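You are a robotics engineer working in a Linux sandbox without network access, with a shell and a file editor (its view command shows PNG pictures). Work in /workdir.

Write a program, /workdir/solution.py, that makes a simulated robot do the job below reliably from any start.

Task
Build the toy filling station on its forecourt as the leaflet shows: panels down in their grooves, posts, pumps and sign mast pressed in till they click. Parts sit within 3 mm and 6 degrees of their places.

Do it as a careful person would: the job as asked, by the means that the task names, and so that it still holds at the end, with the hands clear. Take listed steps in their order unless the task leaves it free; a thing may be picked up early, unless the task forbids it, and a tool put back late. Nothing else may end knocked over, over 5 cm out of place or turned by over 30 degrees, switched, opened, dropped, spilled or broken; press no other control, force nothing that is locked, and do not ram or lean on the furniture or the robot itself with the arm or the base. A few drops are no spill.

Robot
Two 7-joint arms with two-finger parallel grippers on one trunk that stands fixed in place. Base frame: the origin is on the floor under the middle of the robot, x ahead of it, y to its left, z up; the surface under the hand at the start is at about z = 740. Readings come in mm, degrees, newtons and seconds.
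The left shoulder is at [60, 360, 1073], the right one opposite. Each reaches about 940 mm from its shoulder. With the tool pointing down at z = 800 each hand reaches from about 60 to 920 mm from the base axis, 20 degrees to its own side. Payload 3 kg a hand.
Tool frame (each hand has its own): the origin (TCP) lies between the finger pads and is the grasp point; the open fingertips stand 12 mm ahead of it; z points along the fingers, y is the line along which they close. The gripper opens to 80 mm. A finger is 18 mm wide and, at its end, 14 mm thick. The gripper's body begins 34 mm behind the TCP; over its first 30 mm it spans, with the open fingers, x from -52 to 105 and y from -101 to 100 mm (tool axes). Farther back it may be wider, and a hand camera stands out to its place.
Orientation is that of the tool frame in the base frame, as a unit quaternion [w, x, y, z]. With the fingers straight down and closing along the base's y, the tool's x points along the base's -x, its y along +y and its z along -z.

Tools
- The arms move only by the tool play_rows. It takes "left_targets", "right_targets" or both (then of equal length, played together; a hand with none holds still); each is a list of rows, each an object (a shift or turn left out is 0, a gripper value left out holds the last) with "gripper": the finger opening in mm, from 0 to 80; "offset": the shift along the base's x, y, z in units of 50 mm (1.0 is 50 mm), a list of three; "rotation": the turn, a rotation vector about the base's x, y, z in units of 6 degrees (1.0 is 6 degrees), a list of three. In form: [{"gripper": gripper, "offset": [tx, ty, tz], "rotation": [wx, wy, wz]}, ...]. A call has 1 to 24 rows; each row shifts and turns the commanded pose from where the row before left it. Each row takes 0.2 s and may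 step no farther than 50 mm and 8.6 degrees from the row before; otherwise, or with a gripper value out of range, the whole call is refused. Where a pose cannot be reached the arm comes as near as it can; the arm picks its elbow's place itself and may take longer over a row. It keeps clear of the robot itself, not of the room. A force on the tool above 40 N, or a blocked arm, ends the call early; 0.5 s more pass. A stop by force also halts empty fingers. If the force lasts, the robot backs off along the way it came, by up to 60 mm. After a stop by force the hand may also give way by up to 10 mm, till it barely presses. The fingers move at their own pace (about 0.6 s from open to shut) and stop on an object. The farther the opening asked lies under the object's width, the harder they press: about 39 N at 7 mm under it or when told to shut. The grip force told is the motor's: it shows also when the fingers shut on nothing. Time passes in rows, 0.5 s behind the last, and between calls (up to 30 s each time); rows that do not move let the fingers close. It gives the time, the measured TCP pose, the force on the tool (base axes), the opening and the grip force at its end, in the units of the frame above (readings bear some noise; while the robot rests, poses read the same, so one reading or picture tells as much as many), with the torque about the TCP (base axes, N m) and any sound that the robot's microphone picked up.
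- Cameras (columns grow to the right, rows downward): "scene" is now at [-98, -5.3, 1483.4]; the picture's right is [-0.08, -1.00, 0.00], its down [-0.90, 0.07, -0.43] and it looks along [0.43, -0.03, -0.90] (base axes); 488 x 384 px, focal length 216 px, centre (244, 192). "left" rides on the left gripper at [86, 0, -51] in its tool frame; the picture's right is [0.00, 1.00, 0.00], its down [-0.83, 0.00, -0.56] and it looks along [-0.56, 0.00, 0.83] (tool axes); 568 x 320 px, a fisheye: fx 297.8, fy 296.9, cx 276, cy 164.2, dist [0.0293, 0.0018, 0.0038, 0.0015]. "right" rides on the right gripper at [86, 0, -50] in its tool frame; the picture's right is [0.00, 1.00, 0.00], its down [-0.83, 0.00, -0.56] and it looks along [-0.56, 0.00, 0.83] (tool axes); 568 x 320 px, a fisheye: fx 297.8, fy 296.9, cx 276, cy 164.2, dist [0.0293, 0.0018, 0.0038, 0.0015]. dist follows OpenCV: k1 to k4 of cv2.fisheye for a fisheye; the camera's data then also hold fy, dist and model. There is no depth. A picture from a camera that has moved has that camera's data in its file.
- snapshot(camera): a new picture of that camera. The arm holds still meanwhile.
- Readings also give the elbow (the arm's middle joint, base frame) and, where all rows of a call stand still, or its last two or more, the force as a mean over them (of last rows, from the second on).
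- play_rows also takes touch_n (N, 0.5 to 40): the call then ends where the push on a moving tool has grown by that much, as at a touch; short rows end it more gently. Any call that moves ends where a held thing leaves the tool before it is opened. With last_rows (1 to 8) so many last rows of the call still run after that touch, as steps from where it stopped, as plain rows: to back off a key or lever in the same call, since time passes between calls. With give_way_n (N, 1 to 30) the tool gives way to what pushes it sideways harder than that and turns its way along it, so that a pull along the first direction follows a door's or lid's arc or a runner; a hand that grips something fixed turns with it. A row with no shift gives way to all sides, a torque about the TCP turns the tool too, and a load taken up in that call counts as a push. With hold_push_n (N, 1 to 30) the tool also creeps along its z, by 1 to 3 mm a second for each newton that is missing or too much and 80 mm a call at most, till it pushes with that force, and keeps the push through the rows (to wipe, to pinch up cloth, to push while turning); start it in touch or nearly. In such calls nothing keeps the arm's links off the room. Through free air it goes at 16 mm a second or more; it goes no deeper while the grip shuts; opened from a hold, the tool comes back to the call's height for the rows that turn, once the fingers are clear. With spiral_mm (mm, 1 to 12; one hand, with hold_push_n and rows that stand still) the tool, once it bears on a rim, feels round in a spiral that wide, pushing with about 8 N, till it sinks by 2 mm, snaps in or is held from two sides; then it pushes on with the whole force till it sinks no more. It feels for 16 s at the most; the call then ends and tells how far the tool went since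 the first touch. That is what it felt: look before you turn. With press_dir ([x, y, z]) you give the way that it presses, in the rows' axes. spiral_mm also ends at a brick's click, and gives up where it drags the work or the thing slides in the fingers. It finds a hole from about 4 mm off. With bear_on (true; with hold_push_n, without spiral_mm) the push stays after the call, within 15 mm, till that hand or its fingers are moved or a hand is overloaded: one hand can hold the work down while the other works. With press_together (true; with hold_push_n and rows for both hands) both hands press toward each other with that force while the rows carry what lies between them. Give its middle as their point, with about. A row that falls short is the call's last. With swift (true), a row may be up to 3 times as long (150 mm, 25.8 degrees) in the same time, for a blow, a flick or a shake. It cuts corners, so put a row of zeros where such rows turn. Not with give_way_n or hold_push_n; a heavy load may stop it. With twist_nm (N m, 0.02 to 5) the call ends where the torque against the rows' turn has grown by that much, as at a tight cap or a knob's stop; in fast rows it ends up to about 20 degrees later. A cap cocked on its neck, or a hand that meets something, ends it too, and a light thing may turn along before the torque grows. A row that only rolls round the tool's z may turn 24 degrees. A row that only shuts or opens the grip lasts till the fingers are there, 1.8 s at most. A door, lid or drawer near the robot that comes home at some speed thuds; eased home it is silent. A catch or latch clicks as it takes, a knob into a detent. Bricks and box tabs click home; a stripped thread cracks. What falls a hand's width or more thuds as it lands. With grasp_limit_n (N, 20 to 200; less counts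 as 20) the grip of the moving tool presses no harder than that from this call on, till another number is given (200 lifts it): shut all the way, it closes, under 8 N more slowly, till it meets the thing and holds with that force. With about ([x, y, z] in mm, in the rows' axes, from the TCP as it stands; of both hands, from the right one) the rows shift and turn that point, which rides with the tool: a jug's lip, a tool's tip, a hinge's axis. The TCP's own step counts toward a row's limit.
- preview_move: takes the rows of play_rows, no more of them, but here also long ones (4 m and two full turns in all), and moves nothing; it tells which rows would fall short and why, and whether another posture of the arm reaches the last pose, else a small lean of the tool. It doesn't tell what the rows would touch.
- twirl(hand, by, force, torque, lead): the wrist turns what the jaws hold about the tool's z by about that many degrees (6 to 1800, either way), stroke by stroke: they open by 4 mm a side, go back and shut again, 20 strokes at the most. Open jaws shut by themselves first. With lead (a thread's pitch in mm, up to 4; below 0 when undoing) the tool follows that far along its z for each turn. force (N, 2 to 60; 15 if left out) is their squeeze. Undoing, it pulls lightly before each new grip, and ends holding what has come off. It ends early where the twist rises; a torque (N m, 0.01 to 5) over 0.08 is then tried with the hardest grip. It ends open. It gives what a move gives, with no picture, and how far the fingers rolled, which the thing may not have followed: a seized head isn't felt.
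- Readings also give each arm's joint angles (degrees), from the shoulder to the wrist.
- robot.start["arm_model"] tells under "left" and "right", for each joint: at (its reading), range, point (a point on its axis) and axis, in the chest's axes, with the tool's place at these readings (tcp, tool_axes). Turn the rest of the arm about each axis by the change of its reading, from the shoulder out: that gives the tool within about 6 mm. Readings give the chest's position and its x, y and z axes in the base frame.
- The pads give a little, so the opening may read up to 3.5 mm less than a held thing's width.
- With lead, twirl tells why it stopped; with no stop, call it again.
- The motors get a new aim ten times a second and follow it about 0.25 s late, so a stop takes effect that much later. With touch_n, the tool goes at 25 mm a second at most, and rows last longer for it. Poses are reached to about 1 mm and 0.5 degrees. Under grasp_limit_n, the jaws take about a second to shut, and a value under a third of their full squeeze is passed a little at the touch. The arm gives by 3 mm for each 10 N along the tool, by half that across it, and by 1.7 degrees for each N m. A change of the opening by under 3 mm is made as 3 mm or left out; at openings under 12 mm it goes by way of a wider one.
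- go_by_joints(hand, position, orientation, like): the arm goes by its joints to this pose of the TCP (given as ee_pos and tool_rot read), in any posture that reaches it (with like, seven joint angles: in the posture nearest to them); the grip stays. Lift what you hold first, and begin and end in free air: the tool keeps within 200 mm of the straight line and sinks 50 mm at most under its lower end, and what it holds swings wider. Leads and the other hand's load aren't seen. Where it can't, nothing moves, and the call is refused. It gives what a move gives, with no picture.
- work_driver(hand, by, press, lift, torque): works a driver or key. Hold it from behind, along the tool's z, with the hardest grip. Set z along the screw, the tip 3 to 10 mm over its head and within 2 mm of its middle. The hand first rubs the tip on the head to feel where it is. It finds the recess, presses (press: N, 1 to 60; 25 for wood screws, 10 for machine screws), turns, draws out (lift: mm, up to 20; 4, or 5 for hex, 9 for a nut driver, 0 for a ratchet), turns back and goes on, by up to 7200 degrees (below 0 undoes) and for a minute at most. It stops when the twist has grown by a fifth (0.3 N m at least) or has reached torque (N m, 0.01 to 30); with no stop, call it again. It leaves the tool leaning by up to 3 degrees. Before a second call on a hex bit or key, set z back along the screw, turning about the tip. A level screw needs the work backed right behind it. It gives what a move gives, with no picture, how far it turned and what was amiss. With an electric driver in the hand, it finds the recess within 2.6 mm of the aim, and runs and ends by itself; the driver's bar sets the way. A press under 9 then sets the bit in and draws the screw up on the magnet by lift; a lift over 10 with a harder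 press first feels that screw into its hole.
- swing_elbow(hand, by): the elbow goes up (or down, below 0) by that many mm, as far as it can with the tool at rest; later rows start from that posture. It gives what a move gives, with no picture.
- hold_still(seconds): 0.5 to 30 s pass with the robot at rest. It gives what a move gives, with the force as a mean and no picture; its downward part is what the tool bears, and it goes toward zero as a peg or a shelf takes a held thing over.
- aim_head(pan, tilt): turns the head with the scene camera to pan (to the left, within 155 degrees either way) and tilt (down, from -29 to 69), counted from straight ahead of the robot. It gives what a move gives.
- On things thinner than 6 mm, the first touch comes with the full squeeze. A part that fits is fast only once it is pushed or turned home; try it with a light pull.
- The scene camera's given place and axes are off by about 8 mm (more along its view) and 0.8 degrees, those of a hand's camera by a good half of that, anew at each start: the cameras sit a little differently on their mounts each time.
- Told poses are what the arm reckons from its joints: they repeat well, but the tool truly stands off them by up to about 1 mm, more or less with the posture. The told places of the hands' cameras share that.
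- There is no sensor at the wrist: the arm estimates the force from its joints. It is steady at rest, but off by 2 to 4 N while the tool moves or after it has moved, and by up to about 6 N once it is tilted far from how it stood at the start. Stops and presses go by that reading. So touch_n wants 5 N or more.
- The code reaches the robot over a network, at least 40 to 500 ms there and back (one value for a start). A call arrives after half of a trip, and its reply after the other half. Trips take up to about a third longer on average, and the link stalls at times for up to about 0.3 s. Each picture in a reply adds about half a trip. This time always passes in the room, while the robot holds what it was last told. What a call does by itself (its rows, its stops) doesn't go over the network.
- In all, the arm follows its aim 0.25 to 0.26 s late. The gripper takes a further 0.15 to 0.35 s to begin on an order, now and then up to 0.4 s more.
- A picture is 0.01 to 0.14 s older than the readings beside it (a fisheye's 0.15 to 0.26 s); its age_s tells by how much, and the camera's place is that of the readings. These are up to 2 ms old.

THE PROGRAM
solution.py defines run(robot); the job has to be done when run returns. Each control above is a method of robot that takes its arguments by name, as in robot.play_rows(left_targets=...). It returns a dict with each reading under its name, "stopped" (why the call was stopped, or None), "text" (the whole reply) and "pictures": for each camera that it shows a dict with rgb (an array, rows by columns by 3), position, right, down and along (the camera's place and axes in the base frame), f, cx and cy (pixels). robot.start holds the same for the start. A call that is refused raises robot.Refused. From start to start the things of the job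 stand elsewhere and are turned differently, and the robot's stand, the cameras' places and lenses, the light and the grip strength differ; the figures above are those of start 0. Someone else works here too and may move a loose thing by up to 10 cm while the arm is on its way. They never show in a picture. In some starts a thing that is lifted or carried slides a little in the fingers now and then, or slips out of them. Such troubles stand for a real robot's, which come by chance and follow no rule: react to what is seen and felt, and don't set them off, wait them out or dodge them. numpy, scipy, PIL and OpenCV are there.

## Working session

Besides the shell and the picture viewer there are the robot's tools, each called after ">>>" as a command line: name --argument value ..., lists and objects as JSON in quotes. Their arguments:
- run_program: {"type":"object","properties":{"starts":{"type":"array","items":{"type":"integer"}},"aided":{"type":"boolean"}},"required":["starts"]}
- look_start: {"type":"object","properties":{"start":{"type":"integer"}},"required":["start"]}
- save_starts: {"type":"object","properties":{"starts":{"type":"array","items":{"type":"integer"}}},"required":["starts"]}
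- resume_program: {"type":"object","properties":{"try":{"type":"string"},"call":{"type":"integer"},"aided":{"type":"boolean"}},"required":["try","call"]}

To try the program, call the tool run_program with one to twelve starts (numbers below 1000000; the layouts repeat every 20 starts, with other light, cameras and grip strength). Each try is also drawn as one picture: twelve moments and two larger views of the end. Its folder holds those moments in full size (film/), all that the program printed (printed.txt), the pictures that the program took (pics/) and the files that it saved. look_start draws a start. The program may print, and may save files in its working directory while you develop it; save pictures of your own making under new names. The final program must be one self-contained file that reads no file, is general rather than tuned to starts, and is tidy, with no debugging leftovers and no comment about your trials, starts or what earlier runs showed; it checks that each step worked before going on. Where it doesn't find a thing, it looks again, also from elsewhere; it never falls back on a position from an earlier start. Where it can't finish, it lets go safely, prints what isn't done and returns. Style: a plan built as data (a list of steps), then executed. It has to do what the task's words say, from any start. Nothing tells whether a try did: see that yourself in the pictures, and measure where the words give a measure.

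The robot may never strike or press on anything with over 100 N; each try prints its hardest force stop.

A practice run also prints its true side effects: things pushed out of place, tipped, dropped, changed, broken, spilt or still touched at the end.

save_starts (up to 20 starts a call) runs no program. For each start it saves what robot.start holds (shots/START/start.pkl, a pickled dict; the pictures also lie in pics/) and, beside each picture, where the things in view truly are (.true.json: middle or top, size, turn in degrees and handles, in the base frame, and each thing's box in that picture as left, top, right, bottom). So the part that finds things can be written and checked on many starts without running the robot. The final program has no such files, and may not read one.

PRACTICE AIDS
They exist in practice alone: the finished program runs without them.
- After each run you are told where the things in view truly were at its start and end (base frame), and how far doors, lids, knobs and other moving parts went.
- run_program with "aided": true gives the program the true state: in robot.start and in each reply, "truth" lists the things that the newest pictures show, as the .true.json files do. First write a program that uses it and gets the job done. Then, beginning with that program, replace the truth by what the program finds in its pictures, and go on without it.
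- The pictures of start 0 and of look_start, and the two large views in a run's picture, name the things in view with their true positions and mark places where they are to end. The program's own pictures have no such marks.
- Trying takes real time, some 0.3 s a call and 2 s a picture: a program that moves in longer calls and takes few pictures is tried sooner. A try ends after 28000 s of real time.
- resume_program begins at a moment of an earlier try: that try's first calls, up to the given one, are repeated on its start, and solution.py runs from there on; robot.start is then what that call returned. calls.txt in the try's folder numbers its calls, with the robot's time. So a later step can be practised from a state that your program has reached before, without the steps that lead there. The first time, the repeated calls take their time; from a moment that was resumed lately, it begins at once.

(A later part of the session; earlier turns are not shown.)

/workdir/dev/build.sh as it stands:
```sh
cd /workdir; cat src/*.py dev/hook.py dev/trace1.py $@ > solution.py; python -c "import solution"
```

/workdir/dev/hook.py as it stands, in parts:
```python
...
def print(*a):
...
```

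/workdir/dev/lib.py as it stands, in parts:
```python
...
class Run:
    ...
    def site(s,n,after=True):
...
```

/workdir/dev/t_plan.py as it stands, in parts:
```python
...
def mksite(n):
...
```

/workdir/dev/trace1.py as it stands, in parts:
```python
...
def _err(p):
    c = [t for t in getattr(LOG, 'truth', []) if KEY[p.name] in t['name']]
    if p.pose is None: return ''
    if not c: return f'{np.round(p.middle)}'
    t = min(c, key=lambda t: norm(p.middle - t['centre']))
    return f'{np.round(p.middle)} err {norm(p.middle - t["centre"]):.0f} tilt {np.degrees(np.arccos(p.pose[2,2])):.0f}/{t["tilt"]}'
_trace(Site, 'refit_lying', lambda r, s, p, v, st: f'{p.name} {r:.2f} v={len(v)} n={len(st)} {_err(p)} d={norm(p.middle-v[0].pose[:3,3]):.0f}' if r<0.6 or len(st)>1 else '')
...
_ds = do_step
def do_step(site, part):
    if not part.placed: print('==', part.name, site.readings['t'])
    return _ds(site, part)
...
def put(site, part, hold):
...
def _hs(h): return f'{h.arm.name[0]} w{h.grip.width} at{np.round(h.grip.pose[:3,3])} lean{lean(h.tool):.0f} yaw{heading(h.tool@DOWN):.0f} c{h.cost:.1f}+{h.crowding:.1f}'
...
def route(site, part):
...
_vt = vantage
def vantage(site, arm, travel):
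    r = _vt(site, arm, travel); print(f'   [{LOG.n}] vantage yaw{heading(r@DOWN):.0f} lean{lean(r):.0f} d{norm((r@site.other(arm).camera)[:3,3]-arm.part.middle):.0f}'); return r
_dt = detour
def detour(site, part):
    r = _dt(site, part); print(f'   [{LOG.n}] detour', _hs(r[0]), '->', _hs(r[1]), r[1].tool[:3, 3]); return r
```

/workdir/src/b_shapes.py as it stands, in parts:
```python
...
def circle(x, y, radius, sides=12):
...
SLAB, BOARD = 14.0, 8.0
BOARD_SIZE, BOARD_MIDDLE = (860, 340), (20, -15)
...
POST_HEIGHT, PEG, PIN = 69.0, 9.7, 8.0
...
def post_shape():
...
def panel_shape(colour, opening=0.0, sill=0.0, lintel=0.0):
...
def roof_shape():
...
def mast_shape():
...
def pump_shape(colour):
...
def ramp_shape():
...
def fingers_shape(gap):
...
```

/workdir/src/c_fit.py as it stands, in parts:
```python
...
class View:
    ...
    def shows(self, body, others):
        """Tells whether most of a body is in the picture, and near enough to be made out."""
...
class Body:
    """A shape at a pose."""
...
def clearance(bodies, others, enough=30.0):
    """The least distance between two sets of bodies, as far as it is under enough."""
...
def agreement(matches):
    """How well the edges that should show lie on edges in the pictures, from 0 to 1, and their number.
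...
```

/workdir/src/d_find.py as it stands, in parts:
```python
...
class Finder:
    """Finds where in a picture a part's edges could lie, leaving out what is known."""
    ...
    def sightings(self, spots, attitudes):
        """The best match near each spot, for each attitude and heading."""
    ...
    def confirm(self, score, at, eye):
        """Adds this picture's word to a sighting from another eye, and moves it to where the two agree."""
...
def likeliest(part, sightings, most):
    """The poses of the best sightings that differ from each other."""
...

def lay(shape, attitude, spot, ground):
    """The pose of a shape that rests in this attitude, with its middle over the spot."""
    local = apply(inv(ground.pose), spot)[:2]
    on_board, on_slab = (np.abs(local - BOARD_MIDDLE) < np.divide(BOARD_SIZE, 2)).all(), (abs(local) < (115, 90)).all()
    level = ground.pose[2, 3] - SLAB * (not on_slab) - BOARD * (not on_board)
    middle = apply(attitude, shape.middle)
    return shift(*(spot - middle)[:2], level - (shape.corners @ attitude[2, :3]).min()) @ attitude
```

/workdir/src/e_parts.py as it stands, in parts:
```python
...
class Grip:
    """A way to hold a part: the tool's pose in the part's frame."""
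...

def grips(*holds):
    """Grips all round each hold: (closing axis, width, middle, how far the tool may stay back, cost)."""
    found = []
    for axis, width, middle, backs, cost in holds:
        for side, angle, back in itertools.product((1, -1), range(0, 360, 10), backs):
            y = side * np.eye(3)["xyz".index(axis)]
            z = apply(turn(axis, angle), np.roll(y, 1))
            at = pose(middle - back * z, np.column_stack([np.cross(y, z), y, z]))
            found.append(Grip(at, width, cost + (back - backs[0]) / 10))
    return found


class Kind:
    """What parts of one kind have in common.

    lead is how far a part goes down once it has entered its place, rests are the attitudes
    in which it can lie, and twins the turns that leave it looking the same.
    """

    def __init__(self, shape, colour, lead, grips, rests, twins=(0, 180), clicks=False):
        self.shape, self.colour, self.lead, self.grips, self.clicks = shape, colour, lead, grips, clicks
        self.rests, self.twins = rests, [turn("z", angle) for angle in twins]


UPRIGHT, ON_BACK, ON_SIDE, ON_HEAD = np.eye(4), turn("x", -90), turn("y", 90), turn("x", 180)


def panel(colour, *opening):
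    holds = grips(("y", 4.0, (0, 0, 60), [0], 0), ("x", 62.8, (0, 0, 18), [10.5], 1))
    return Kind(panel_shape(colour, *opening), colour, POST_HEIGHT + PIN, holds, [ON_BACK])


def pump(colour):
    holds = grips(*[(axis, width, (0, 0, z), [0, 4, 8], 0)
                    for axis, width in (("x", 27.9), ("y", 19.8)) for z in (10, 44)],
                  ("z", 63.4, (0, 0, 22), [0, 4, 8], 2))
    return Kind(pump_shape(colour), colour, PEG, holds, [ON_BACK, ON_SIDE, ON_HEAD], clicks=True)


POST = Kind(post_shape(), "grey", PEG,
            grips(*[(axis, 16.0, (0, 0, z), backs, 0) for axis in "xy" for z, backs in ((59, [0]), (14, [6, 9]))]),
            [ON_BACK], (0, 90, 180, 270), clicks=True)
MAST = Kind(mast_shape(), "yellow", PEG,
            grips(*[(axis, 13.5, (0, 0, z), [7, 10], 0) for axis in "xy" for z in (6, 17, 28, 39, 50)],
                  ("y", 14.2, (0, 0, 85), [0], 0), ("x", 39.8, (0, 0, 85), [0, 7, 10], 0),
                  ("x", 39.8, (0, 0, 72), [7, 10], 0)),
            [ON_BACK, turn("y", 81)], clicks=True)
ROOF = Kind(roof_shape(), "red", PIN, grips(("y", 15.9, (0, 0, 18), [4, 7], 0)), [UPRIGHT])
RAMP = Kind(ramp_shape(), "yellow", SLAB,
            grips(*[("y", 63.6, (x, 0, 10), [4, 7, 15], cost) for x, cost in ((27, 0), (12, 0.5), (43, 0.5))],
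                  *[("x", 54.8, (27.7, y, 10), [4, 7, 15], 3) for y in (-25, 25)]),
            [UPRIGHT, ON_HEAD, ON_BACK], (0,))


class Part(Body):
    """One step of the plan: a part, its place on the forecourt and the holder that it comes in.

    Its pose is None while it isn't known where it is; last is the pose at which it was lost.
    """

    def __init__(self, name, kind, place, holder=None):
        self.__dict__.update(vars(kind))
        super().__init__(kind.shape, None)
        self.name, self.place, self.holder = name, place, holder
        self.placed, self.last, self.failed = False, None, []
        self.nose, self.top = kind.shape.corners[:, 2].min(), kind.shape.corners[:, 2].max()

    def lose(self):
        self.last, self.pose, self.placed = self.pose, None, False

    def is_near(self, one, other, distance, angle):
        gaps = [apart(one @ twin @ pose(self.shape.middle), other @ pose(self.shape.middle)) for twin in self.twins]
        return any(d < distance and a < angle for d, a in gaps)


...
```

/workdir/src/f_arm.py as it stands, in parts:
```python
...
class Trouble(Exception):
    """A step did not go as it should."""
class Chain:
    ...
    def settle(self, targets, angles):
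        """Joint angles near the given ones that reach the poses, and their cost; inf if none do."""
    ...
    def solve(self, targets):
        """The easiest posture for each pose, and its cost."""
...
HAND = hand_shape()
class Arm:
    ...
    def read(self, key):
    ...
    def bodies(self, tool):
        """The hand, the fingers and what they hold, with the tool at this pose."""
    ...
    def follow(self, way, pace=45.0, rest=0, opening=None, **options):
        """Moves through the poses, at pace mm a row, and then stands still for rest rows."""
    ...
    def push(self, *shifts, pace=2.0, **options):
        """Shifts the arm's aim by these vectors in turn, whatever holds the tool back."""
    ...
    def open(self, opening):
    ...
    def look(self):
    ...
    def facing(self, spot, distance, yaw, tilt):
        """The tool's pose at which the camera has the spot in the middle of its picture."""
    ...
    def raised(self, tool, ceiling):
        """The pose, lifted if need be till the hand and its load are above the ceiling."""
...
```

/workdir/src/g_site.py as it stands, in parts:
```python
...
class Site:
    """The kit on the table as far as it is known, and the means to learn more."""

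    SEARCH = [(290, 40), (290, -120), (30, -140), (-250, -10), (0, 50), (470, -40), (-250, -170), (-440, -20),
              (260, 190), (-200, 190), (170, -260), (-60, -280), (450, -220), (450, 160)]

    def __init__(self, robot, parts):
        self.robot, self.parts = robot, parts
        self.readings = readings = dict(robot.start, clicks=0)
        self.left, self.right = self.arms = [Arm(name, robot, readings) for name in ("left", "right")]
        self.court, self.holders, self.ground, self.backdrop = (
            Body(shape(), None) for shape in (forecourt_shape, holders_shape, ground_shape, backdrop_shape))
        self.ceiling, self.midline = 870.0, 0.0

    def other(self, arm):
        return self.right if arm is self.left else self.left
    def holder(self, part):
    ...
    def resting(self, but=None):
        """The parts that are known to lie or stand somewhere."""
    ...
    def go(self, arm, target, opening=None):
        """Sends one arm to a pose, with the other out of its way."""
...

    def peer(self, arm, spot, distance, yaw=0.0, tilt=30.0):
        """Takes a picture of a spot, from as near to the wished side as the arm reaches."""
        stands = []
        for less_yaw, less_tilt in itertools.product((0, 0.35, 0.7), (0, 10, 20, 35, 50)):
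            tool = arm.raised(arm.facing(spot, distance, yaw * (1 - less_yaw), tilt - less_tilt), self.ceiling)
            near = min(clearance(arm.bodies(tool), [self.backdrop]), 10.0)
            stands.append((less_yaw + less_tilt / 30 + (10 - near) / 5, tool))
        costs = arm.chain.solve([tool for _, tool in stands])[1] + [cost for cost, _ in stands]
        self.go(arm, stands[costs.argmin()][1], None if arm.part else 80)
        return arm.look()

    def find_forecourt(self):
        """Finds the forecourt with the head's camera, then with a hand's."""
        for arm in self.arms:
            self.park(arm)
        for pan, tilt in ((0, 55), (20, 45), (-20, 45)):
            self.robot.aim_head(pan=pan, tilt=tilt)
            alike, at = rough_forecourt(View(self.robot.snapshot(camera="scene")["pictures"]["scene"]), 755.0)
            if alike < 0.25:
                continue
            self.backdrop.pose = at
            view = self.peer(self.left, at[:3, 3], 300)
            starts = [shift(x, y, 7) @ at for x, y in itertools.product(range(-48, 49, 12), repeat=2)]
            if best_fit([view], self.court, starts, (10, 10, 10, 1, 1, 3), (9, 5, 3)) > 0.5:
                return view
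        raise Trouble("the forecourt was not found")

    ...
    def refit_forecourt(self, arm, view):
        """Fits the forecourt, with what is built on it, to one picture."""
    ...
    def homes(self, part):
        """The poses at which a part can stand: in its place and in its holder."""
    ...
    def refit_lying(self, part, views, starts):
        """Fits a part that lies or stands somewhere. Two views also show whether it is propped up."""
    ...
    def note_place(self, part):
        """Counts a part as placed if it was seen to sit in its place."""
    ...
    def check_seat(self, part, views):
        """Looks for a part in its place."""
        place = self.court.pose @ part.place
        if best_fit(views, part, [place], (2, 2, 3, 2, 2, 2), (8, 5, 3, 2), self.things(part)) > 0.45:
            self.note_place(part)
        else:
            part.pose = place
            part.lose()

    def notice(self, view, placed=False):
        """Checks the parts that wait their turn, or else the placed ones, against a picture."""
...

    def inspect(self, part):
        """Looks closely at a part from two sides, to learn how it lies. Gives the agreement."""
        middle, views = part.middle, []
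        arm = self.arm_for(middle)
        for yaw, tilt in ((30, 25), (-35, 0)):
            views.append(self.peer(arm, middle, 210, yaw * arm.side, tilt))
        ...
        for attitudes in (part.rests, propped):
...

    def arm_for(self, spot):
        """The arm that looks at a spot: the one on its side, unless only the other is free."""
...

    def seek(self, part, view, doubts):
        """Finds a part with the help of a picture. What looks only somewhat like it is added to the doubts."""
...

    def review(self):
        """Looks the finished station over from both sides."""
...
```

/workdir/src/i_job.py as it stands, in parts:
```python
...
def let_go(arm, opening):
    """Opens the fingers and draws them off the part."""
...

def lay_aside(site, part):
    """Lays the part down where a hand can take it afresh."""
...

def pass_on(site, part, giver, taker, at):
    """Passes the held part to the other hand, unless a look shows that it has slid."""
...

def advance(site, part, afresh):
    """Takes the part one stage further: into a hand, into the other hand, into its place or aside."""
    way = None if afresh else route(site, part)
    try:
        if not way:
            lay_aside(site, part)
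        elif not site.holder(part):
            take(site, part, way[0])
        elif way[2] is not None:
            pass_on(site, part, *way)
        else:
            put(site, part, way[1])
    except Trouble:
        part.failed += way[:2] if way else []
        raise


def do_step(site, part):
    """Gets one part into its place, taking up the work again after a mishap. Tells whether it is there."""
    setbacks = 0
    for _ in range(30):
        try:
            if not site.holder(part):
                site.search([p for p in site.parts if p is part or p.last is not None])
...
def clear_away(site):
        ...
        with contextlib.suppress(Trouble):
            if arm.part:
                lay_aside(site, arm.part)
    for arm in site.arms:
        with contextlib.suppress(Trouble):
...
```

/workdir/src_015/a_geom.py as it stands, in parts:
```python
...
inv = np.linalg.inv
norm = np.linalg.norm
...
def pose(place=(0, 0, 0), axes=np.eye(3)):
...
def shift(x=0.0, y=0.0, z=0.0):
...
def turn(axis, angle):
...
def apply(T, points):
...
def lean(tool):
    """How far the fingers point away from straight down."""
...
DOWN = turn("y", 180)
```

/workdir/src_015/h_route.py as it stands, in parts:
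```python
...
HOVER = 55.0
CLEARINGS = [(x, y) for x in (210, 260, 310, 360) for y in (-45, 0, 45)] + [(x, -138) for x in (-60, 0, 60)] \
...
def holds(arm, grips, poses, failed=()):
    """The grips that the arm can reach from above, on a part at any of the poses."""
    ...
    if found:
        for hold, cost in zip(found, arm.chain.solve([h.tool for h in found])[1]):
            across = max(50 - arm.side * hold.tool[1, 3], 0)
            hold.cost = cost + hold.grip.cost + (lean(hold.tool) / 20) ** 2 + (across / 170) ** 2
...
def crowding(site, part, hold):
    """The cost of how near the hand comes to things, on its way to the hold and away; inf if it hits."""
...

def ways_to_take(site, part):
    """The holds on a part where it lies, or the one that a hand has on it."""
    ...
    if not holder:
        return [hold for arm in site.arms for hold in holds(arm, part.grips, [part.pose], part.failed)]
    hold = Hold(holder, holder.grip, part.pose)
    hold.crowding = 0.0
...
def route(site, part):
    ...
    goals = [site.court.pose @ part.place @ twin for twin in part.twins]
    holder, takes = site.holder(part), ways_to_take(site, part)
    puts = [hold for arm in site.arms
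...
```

View /tmp/m.png

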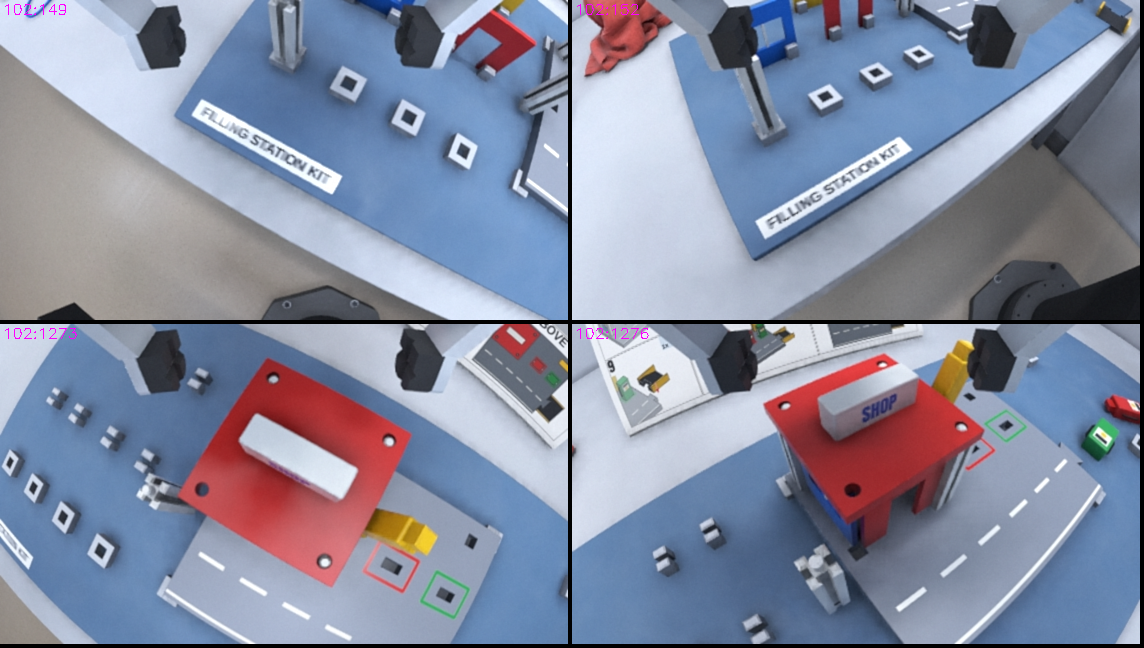

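```bash
cd /workdir && python - <<'E'
p='src/d_find.py'; s=open(p).read()
s=s.replace('''    """The pose of a shape that rests in this attitude, with its middle over the spot."""''','''    """The pose of a shape in this attitude, on the ground with its middle over the spot."""''')
open(p,'w').write(s)

p='src/e_parts.py'; s=open(p).read()
old=s[s.index("class Kind:"):s.index("class Part(Body)")]
new='''class Kind:
    """What parts of one kind have in common.

    lead is how far a part goes down once it has entered its place. grips serve to put it there,
    pinches only to get it out of a tight spot. rests are the attitudes in which it can lie, and
    twins the turns that leave it looking the same.
    """

    def __init__(self, shape, colour, lead, grips, pinches, rests, twins=2, clicks=False):
        self.shape, self.colour, self.lead, self.rests, self.clicks = shape, colour, lead, rests, clicks
        self.grips, self.pinches = all_round(grips), all_round(pinches)
        self.twins = [turn("z", 360 * i / twins) for i in range(twins)]
        self.attitudes = [turn("x", tip) @ turn("z", roll) for tip in np.arange(0, 181, 22.5)
                          for roll in np.arange(0, 360 / twins, 30 / max(np.sin(np.radians(tip)), 0.01))]


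UPRIGHT, ON_BACK, ON_SIDE, ON_HEAD = np.eye(4), turn("x", -90), turn("y", 90), turn("x", 180)


def panel(colour, *opening):
    return Kind(panel_shape(colour, *opening), colour, POST_HEIGHT + PIN,
                grips=[("y", 4.0, (0, 0, 60), [0], 0), ("x", 62.8, (0, 0, 18), [10.5], 1)],
                pinches=[*[("x", 62.8, (0, 0, z), [10.5], 0) for z in (6, 34, 50, 62)],
                         *[("z", 68.8, (x, 0, 34.4), [10.5], 0.5) for x in (-22, 22)],
                         *[("y", 4.0, (x, 0, z), [0], 0) for x in (-24, 24) for z in (9, 34, 60)]],
                rests=[ON_BACK])


def pump(colour):
    sides = (("x", 27.9), ("y", 19.8))
    return Kind(pump_shape(colour), colour, PEG,
                grips=[*[(*side, (0, 0, z), [0, 4, 8], 0) for side in sides for z in (10, 44)],
                       ("z", 63.4, (0, 0, 22), [0, 4, 8], 2)],
                pinches=[(*side, (0, 0, z), [8, 12], 0) for side in sides for z in (4, 27, 50)],
                rests=[ON_BACK, ON_SIDE, ON_HEAD], clicks=True)


POST = Kind(post_shape(), "grey", PEG,
            grips=[(axis, 16.0, (0, 0, z), backs, 0) for axis in "xy" for z, backs in ((59, [0]), (14, [6, 9]))],
            pinches=[(axis, 16.0, (0, 0, z), [6, 11], 0) for axis in "xy" for z in (4, 25, 36, 47, 58, 65)],
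            rests=[ON_BACK, UPRIGHT], twins=4, clicks=True)
MAST = Kind(mast_shape(), "yellow", PEG,
            grips=[*[(axis, 13.5, (0, 0, z), [7, 10], 0) for axis in "xy" for z in (6, 17, 28, 39, 50)],
                   ("y", 14.2, (0, 0, 85), [0], 0), ("x", 39.8, (0, 0, 85), [0, 7, 10], 0),
                   ("x", 39.8, (0, 0, 72), [7, 10], 0)],
            pinches=[("y", 14.2, (x, 0, 79), [0, 7], 0) for x in (-12, 12)],
            rests=[ON_BACK, turn("y", 81), ON_HEAD], clicks=True)
ROOF = Kind(roof_shape(), "red", PIN,
            grips=[("y", 15.9, (0, 0, 18), [4, 7], 0)],
            pinches=[("x", 53.8, (0, 0, 18), [4, 10], 0), *[("y", 15.9, (x, 0, 18), [4, 10], 0) for x in (-18, 18)],
                     *[("z", 8.0, (x, y, 4), [0], 1) for x, y in circle(0, 0, 40, 8)]],
            rests=[UPRIGHT, shift(z=POST_HEIGHT + PIN / 2)])
RAMP = Kind(ramp_shape(), "yellow", SLAB,
            grips=[*[("y", 63.6, (x, 0, 10), [4, 7, 15], cost) for x, cost in ((27, 0), (12, 0.5), (43, 0.5))],
                   *[("x", 54.8, (27.7, y, 10), [4, 7, 15], 3) for y in (-25, 25)]],
            pinches=[("y", 3.8, (43, y, 15), [4], 1) for y in (-29.9, 29.9)],
            rests=[UPRIGHT, ON_HEAD, ON_BACK], twins=1)


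'''
s=s.replace(old,new).replace("def grips(*holds):","def all_round(holds):")
open(p,'w').write(s)

p='src/g_site.py'; s=open(p).read()
old=s[s.index("    def peer(self"):s.index("    def find_forecourt")]
new='''    def peer(self, arm, spot, distance, yaw=0.0, tilt=30.0):
        """Takes a picture of a spot, from as near to the wished side as the arm reaches."""
        wished, stands, costs = arm.facing(spot, distance, yaw, tilt) @ arm.camera, [], []
        for more_yaw, more_tilt in itertools.product(range(-60, 61, 20), range(-50, 41, 10)):
            stands.append(arm.raised(arm.facing(spot, distance, yaw + more_yaw, tilt + more_tilt), self.ceiling))
            aside = np.degrees(norm((stands[-1] @ arm.camera - wished)[:3, 2]))
            near = clearance(arm.bodies(stands[-1]), [self.backdrop], 10.0)
            costs.append(aside / 25 + abs(more_yaw) / 80 + (10 - near) / 5)
        self.go(arm, stands[np.argmin(arm.chain.solve(stands)[1] + costs)], None if arm.part else 80)
        return arm.look()

'''
s=s.replace(old,new)
old=s[s.index("    def inspect(self"):s.index("    def arm_for(")]
new='''    def inspect(self, part, spot, radius, guess):
        """Looks round a spot from two sides, to learn where and how a part lies. Gives the agreement."""
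        arm, place = self.arm_for(spot), self.court.pose @ part.place
        views = [self.peer(arm, spot, 190 + radius / 2, yaw * arm.side, tilt)
                 for yaw, tilt in ((20, 30), (next(self.sides), 0))]
        finders = [Finder(view, part, self.resting(part), self.ground) for view in views]
        starts = [guess, *(at for at in self.homes(part) if norm((at[:3, 3] - spot)[:2]) < radius)]
        for attitudes in (part.rests, part.attitudes):
            found = []
            for one, two in (finders, finders[::-1]):
                seen = one.sightings([near for near in one.spots() if norm((near - spot)[:2]) < radius], attitudes)
                found += [two.confirm(*sighting, one.view.pose[:3, 3]) for sighting in likeliest(part, seen, 25)]
            share = self.refit_lying(part, views, [*starts, *(at for _, at in likeliest(part, found, 6))])
            starts = [part.pose]
            if share > self.SURE or part.last is None:
                break
        if share > self.LIKELY and part.is_near(part.pose, place, 10, 10):
            self.refit_forecourt(arm, views[0])
            self.note_place(part)
        return share

'''
s=s.replace(old,new)
old=s[s.index("    def seek(self"):s.index("    def review(")]
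new='''    def follow_up(self, part, guess, radius, doubts):
        """Inspects a guess at a part's pose, and tells whether that settled it. If not, it joins the doubts."""
        spot = np.r_[apply(guess, part.shape.middle)[:2], self.ground.pose[2, 3] + 10]
        if len(doubts) < 6 and all(norm(spot - earlier) > 30 or radius < wide for _, _, earlier, wide in doubts):
            with contextlib.suppress(Trouble):
                share = self.inspect(part, spot, radius, guess)
                if share > self.SURE or part.placed:
                    return True
                doubts.append((share, part.pose, spot, radius))
                if radius > 45 and share > 0.3:
                    return self.follow_up(part, part.pose, 45, doubts)
        part.pose = None
        return False

    def seek(self, part, view, doubts):
        """Looks for a part all over a picture, and more closely at what may be it."""
        finder = Finder(view, part, self.resting(part), self.ground)
        starts = likeliest(part, finder.sightings(finder.spots(), part.rests), 6)
        guesses = [(self.refit_lying(part, [view], [at]), part.pose) for _, at in starts]
        for share, part.pose in sorted(guesses, key=lambda guess: -guess[0])[:2]:
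            if share > self.SURE and part.last is None and view.shows(part, []):
                return
            if share > self.LIKELY and self.follow_up(part, part.pose, 45, doubts):
                return
        part.pose = None

    def search(self, wanted):
        """Looks over the table till the wanted parts are found, first where they were lost."""
        doubts = {part: [] for part in wanted if part.pose is None}
        spots = [apply(self.ground.pose, (x, y, -SLAB)) for x, y in self.SEARCH]
        for part in doubts:
            if part.last is not None and not self.follow_up(part, part.last, 130, doubts[part]):
                spots.sort(key=lambda spot: norm(spot - part.last[:3, 3]))
        for spot in spots:
            missing = [part for part in doubts if part.pose is None]
            with contextlib.suppress(Trouble):
                if missing:
                    view = self.peer(self.arm_for(spot), spot, 290)
                    self.notice(view)
                    for part in missing:
                        self.seek(part, view, doubts[part])
        for part in doubts:
            likely = [doubt for doubt in doubts[part] if doubt[0] > self.LIKELY]
            if part.pose is None and likely:
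                part.pose = max(likely, key=lambda doubt: doubt[0])[1]
            part.last = None

'''
s=s.replace(old,new)
s=s.replace('''    SEARCH = [''','''    SURE, LIKELY = 0.62, 0.45
    SEARCH = [''').replace('''        self.ceiling, self.midline = 870.0, 0.0
''','''        self.ceiling, self.midline = 870.0, 0.0
        self.sides = itertools.cycle((-35, -85, 15))
''').replace("self.things(part)) > 0.45:\n            self.note_place","self.things(part)) > self.LIKELY:\n            self.note_place")
open(p,'w').write(s)

p='src/h_route.py'; s=open(p).read()
old=s[s.index("        for hold, cost in zip(found, arm.chain.solve([h.tool"):s.index("            across = max(")]
new='''        postures, before = arm.chain.solve([shift(z=20) @ h.tool @ shift(z=-HOVER) for h in found])
        for hold, cost in zip(found, (before + arm.chain.settle(np.array([h.tool for h in found]), postures)[1]) / 2):
'''
s=s.replace(old,new)
s=s.replace('''def ways_to_take(site, part):''','''def ways_to_take(site, part, grips):''').replace("holds(arm, part.grips, [part.pose], part.failed)]\n    hold = Hold","holds(arm, grips, [part.pose], part.failed)]\n    hold = Hold")
s=s.replace("site.holder(part), ways_to_take(site, part)","site.holder(part), ways_to_take(site, part, part.grips)")
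old=s[s.index("def detour(site"):s.index("def vantage(")]
new='''def tightness(site, part, at):
    """The cost of how little room there is round a part at this pose, for the fingers and for the hand."""
    there, things = Body(part.shape, at), site.things(part)
    corners = np.vstack([thing.corners for thing in things])
    tall = corners[corners[:, 2] > there.middle[2] + 35]
    beside = clearance([Body(part.shape, shift(z=4) @ at)], things, 25.0)
    return (25 - beside) / 6 + (120 - norm((tall - there.middle)[:, :2], axis=1).min(initial=120)) / 15


def free_holds(site, part, candidates):
    """The holds that hit nothing, easiest first."""
    return (hold for hold in sorted(candidates, key=lambda hold: hold.cost) if crowding(site, part, hold) < np.inf)


def detour(site, part):
    """A way to a spot with room all round, if there is one: the hold that takes the part and the one that lays it."""
    takes = itertools.islice(free_holds(site, part, ways_to_take(site, part, part.grips + part.pinches)), 6)
    take = min(takes, key=lambda hold: hold.cost + hold.crowding, default=None)
    if not take:
        return None
    attitudes = [rest @ twin for rest in part.rests for twin in part.twins if lean(rest @ twin @ take.grip.pose) < 42]
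    attitude = attitudes[0] if attitudes else pose(axes=(DOWN @ inv(take.grip.pose))[:3, :3])
    spots = [apply(site.ground.pose, (*spot, 0)) for spot in CLEARINGS]
    poses = [lay(part.shape, turn("z", yaw) @ attitude, spot, site.ground)
             for spot in spots if norm((spot - part.middle)[:2]) > 30 for yaw in range(0, 360, 30)]
    lays = [hold for hold in holds(take.arm, [take.grip], poses)
            if clearance([Body(part.shape, shift(z=7) @ hold.at)], site.things(part), 7.0) > 6]
    for hold in lays:
        hold.cost += tightness(site, part, hold.at) + norm((hold.tool - take.tool)[:3, 3]) / 200
    return next(((take, hold) for hold in free_holds(site, part, lays)), None)


def dragging(site, part):
    """A way to draw a part into the open, if there is one: the hold of the shut fingertips on it, and the shift."""
    things, ways, tips = site.things(part), [], []
    snug, now = min(clearance([part], things), 0.5) - 0.7, tightness(site, part, part.pose)
    for yaw in range(0, 360, 15):
        for way in np.outer(range(10, 170, 10), turn("z", yaw)[:3, 0]):
            there = Body(part.shape, shift(*way) @ part.pose)
            if clearance([there], things, 1.0) < snug or not on_board(there.middle, site.ground):
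                break
            ways.append((tightness(site, part, there.pose) + norm(way) / 150, way))
    pieces = sorted((apply(part.pose, piece) for piece in part.shape.pieces), key=lambda p: norm(p.mean(0) - part.middle))
    for piece, yaw, (axis, angle) in itertools.product(
            pieces[:2], range(0, 360, 20), (("x", 0), ("x", -20), ("x", 20), ("y", -25), ("y", 25))):
        top = shift(*piece.mean(0)[:2], part.corners[:, 2].max() + 1 + abs(angle) / 4)
        tips.append(Grip(inv(part.pose) @ top @ turn("z", yaw) @ turn(axis, angle) @ DOWN @ shift(z=-12), 0.0))
    tips = list(itertools.islice(free_holds(site, part, ways_to_take(site, part, tips)), 25))
    for (cost, way), hold in itertools.product(sorted(ways, key=lambda way: way[0])[:40], tips):
        tools = [shift(*way * share) @ hold.tool for share in np.linspace(1, 0, 8)]
        if cost < now and all(clearance([Body(HAND, tool), Body(fingers_shape(0), tool)], things, 4.0) > 3
                              for tool in tools):
            return hold, way
    return None


'''
s=s.replace(old,new)
open(p,'w').write(s)

p='src/d_find.py'; s=open(p).read()
old=s[s.index("def lay("):]
new='''def on_board(spot, ground):
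    return (np.abs(apply(inv(ground.pose), spot)[:2] - BOARD_MIDDLE) < np.divide(BOARD_SIZE, 2)).all()


def lay(shape, attitude, spot, ground):
    """The pose of a shape in this attitude, on the ground with its middle over the spot."""
    on_slab = (np.abs(apply(inv(ground.pose), spot)[:2]) < (115, 90)).all()
    level = ground.pose[2, 3] - SLAB * (not on_slab) - BOARD * (not on_board(spot, ground))
    middle = apply(attitude, shape.middle)
    return shift(*(spot - middle)[:2], level - (shape.corners @ attitude[2, :3]).min()) @ attitude


'''
s=s.replace(old,new)
open(p,'w').write(s)

p='src/i_job.py'; s=open(p).read()
old=s[s.index("def lay_aside("):s.index("def pass_on(")]
new='''def lay_aside(site, part, first, last):
    """Lays the part down where a hand can take it afresh."""
    if not site.holder(part):
        take(site, part, first)
    if site.holder(part):
        arm = last.arm
        site.go(arm, shift(z=35) @ last.tool)
        arm.push((0, 0, -40), touch_n=7)
        let_go(arm, last.opening)
        part.lose()


def drag(site, part, hold, way):
    """Draws a part along the ground with the shut fingertips on it."""
    arm = hold.arm
    site.go(arm, shift(z=HOVER) @ hold.tool, 0)
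    arm.follow([shift(z=5) @ hold.tool], pace=12.0)
    arm.push((0, 0, -25), touch_n=6)
    arm.push(way, pace=6.0, hold_push_n=7, press_dir=[0, 0, -1])
    arm.push((0, 0, HOVER), pace=12.0)
    part.pose = shift(*way) @ part.pose
    part.lose()


'''
s=s.replace(old,new)
old=s[s.index("def advance("):s.index("def do_step(")]
new='''def advance(site, part, afresh):
    """Takes the part one stage further: into a hand, into the other hand, into its place or into the open."""
    held, way = site.holder(part), None
    try:
        if not afresh and (way := route(site, part)):
            if not held:
                take(site, part, way[0])
            elif way[2] is not None:
                pass_on(site, part, *way)
            else:
                put(site, part, way[1])
        elif way := detour(site, part):
            lay_aside(site, part, *way)
        elif not held and (way := dragging(site, part)):
            drag(site, part, *way)
        else:
            raise Trouble("no way was found to move it")
    except Trouble:
        part.failed += [hold for hold in way or () if isinstance(hold, Hold)]
        raise


'''
s=s.replace(old,new)
s=s.replace('''            if arm.part:
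                lay_aside(site, arm.part)
''','''            if arm.part:
                advance(site, arm.part, afresh=True)
''')
open(p,'w').write(s)
p='dev/trace1.py'; s=open(p).read()
s=s[:s.index("_dt = detour")]+'''_dt = detour
def detour(site, part):
    r = _dt(site, part)
    if r: print(f'   [{LOG.n}] detour', _hs(r[0]), '->', _hs(r[1]), r[1].tool[:3, 3])
    return r
_dg = dragging
def dragging(site, part):
    r = _dg(site, part)
    if r: print(f'   [{LOG.n}] drag', _hs(r[0]), r[1], np.round(part.middle))
    return r
'''
s=s.replace("np.arccos(p.pose[2,2])","np.arccos(np.clip(p.pose[2,2],-1,1))")
open(p,'w').write(s)
p='dev/drop.py'; s=open(p).read()
s=s.replace("lay_aside(site, arm.part)","advance(site, arm.part, True)")
open(p,'w').write(s)
E
cat > dev/t_land.py <<'E'
"""How often can a dropped post or panel be picked up?"""
import sys; A=sys.argv[1:]; sys.argv=sys.argv[:1]
__name__='x'; exec(open('/workdir/dev/t_plan.py').read())
rng=np.random.default_rng(int(A[0])); from collections import Counter; C=Counter()
for trial in range(int(A[1])):
    n=int(rng.integers(20)); site=mksite(n); i=int(rng.integers(int(A[2]),int(A[3])))
    for q in site.parts[:i]: q.pose=site.court.pose@q.place; q.placed=True
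    p=site.parts[i]; a,b=p.pose[:3,3],(site.court.pose@p.place)[:3,3]
    while True:
        s=np.clip(rng.uniform(-.2,1.15),0,1); yaw=rng.uniform(0,360); spot=a+s*(b-a)+turn('z',yaw+90)[:3,0]*rng.uniform(25,60)*rng.choice([-1,1])
        at=lay(p.shape,turn('z',yaw)@p.rests[0],spot,site.ground)
        for up in range(0,19):
            if clearance([Body(p.shape,shift(z=up)@at)],site.things(p),1)>-0.3: break
        else: continue
        p.pose=shift(z=up)@at; break
    log=[]; t=time.time(); loc=np.round(apply(inv(site.court.pose),p.middle))
    for k in range(5):
        if route(site,p): log.append('route'); break
        w=detour(site,p)
        if w: log.append('detour'); p.pose=w[1].at; continue
        w=dragging(site,p)
        if not w: log.append('STUCK'); break
        log.append(f'drag{norm(w[1]):.0f}'); p.pose=shift(*w[1])@p.pose
        while clearance([Body(p.shape,shift(z=-1)@p.pose)],[*site.things(p),site.ground],1)>-0.3: p.pose=shift(z=-1)@p.pose
    print(n,p.name,loc,round(yaw)%180,' '.join(log),round(time.time()-t),flush=True)
E
python dev/t_land.py 1 22 0 4 > /tmp/o1 & python dev/t_land.py 2 22 4 7 >/tmp/o2 ; wait; cat /tmp/o1 /tmp/o2
```

```text
9 post 3 [-205.  -93.    5.] 118 route 9
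12 post 3 [-296.  -51.    5.] 91 route 5
6 post 2 [-168.  -68.   -6.] 163 detour route 15
7 post 2 [-86. -24.   8.] 173 route 9
1 post 3 [-234.  -77.    5.] 42 detour route 12
9 post 4 [-259.  -72.    5.] 22 drag90 route 13
15 post 4 [-154.  -90.   -6.] 94 route 5
10 post 3 [-170.  -57.    5.] 53 detour route 13
1 post 3 [-261. -139.    0.] 128 route 7
16 post 4 [-206.  -77.    5.] 99 route 10
12 post 2 [-39.  32.   8.] 101 route 7
13 post 3 [-94. -14.   8.] 167 drag130 route 15
9 post 2 [-140.  -18.    8.] 32 detour route 14
9 post 3 [-76. -46.   8.] 118 route 8
13 post 2 [-51. 101.   8.] 76 route 12
6 post 1 [-129.   29.    8.] 59 route 6
6 post 1 [-162. -103.    5.] 143 route 7
12 post 2 [-200.  -61.    0.] 38 drag10 drag20 STUCK 14
7 post 1 [-78.  -1.   8.] 155 route 8
6 post 3 [-98. -43.   8.] 123 route 8
3 post 4 [-308. -110.    5.] 92 route 5
17 post 2 [-75.  19.   8.] 71 route 9
16 yellow wall [-170.   53.    4.] 113 drag140 STUCK 11
12 red door [-235.  -16.    4.] 20 route 2
4 blue window [-193.   55.    4.] 48 drag120 STUCK 10
17 red door [-177.  -36.    4.] 67 route 3
10 red door [-64. -50.   2.] 115 drag120 STUCK 14
4 blue window [-358.  -17.    4.] 14 route 3
9 yellow wall [-186.  122.    4.] 65 route 2
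3 yellow wall [-196.   55.    4.] 120 drag130 STUCK 12
9 blue window [-235.   22.    5.] 1 route 3
16 red door [-178.   37.    4.] 68 route 4
1 yellow wall [-127.   83.    2.] 4 drag10 drag60 drag80 STUCK 13
10 yellow wall [-170.   75.    4.] 173 drag90 STUCK 8
6 yellow wall [-192.  111.    4.] 132 route 2
12 yellow wall [-220.   41.    4.] 76 route 1
6 yellow wall [-233.  111.    4.] 147 drag70 STUCK 10
5 yellow wall [-150.  100.    4.] 23 route 1
1 red door [-178.  -51.    4.] 61 route 1
18 red door [-140.  -16.    4.] 19 drag150 STUCK 14
12 red door [-217.  -30.    4.] 43 route 1
10 blue window [-283.   18.    4.] 171 route 2
0 red door [-177.  -35.    4.] 138 drag140 STUCK 11
14 blue window [-205.   47.    4.] 104 route 3
```

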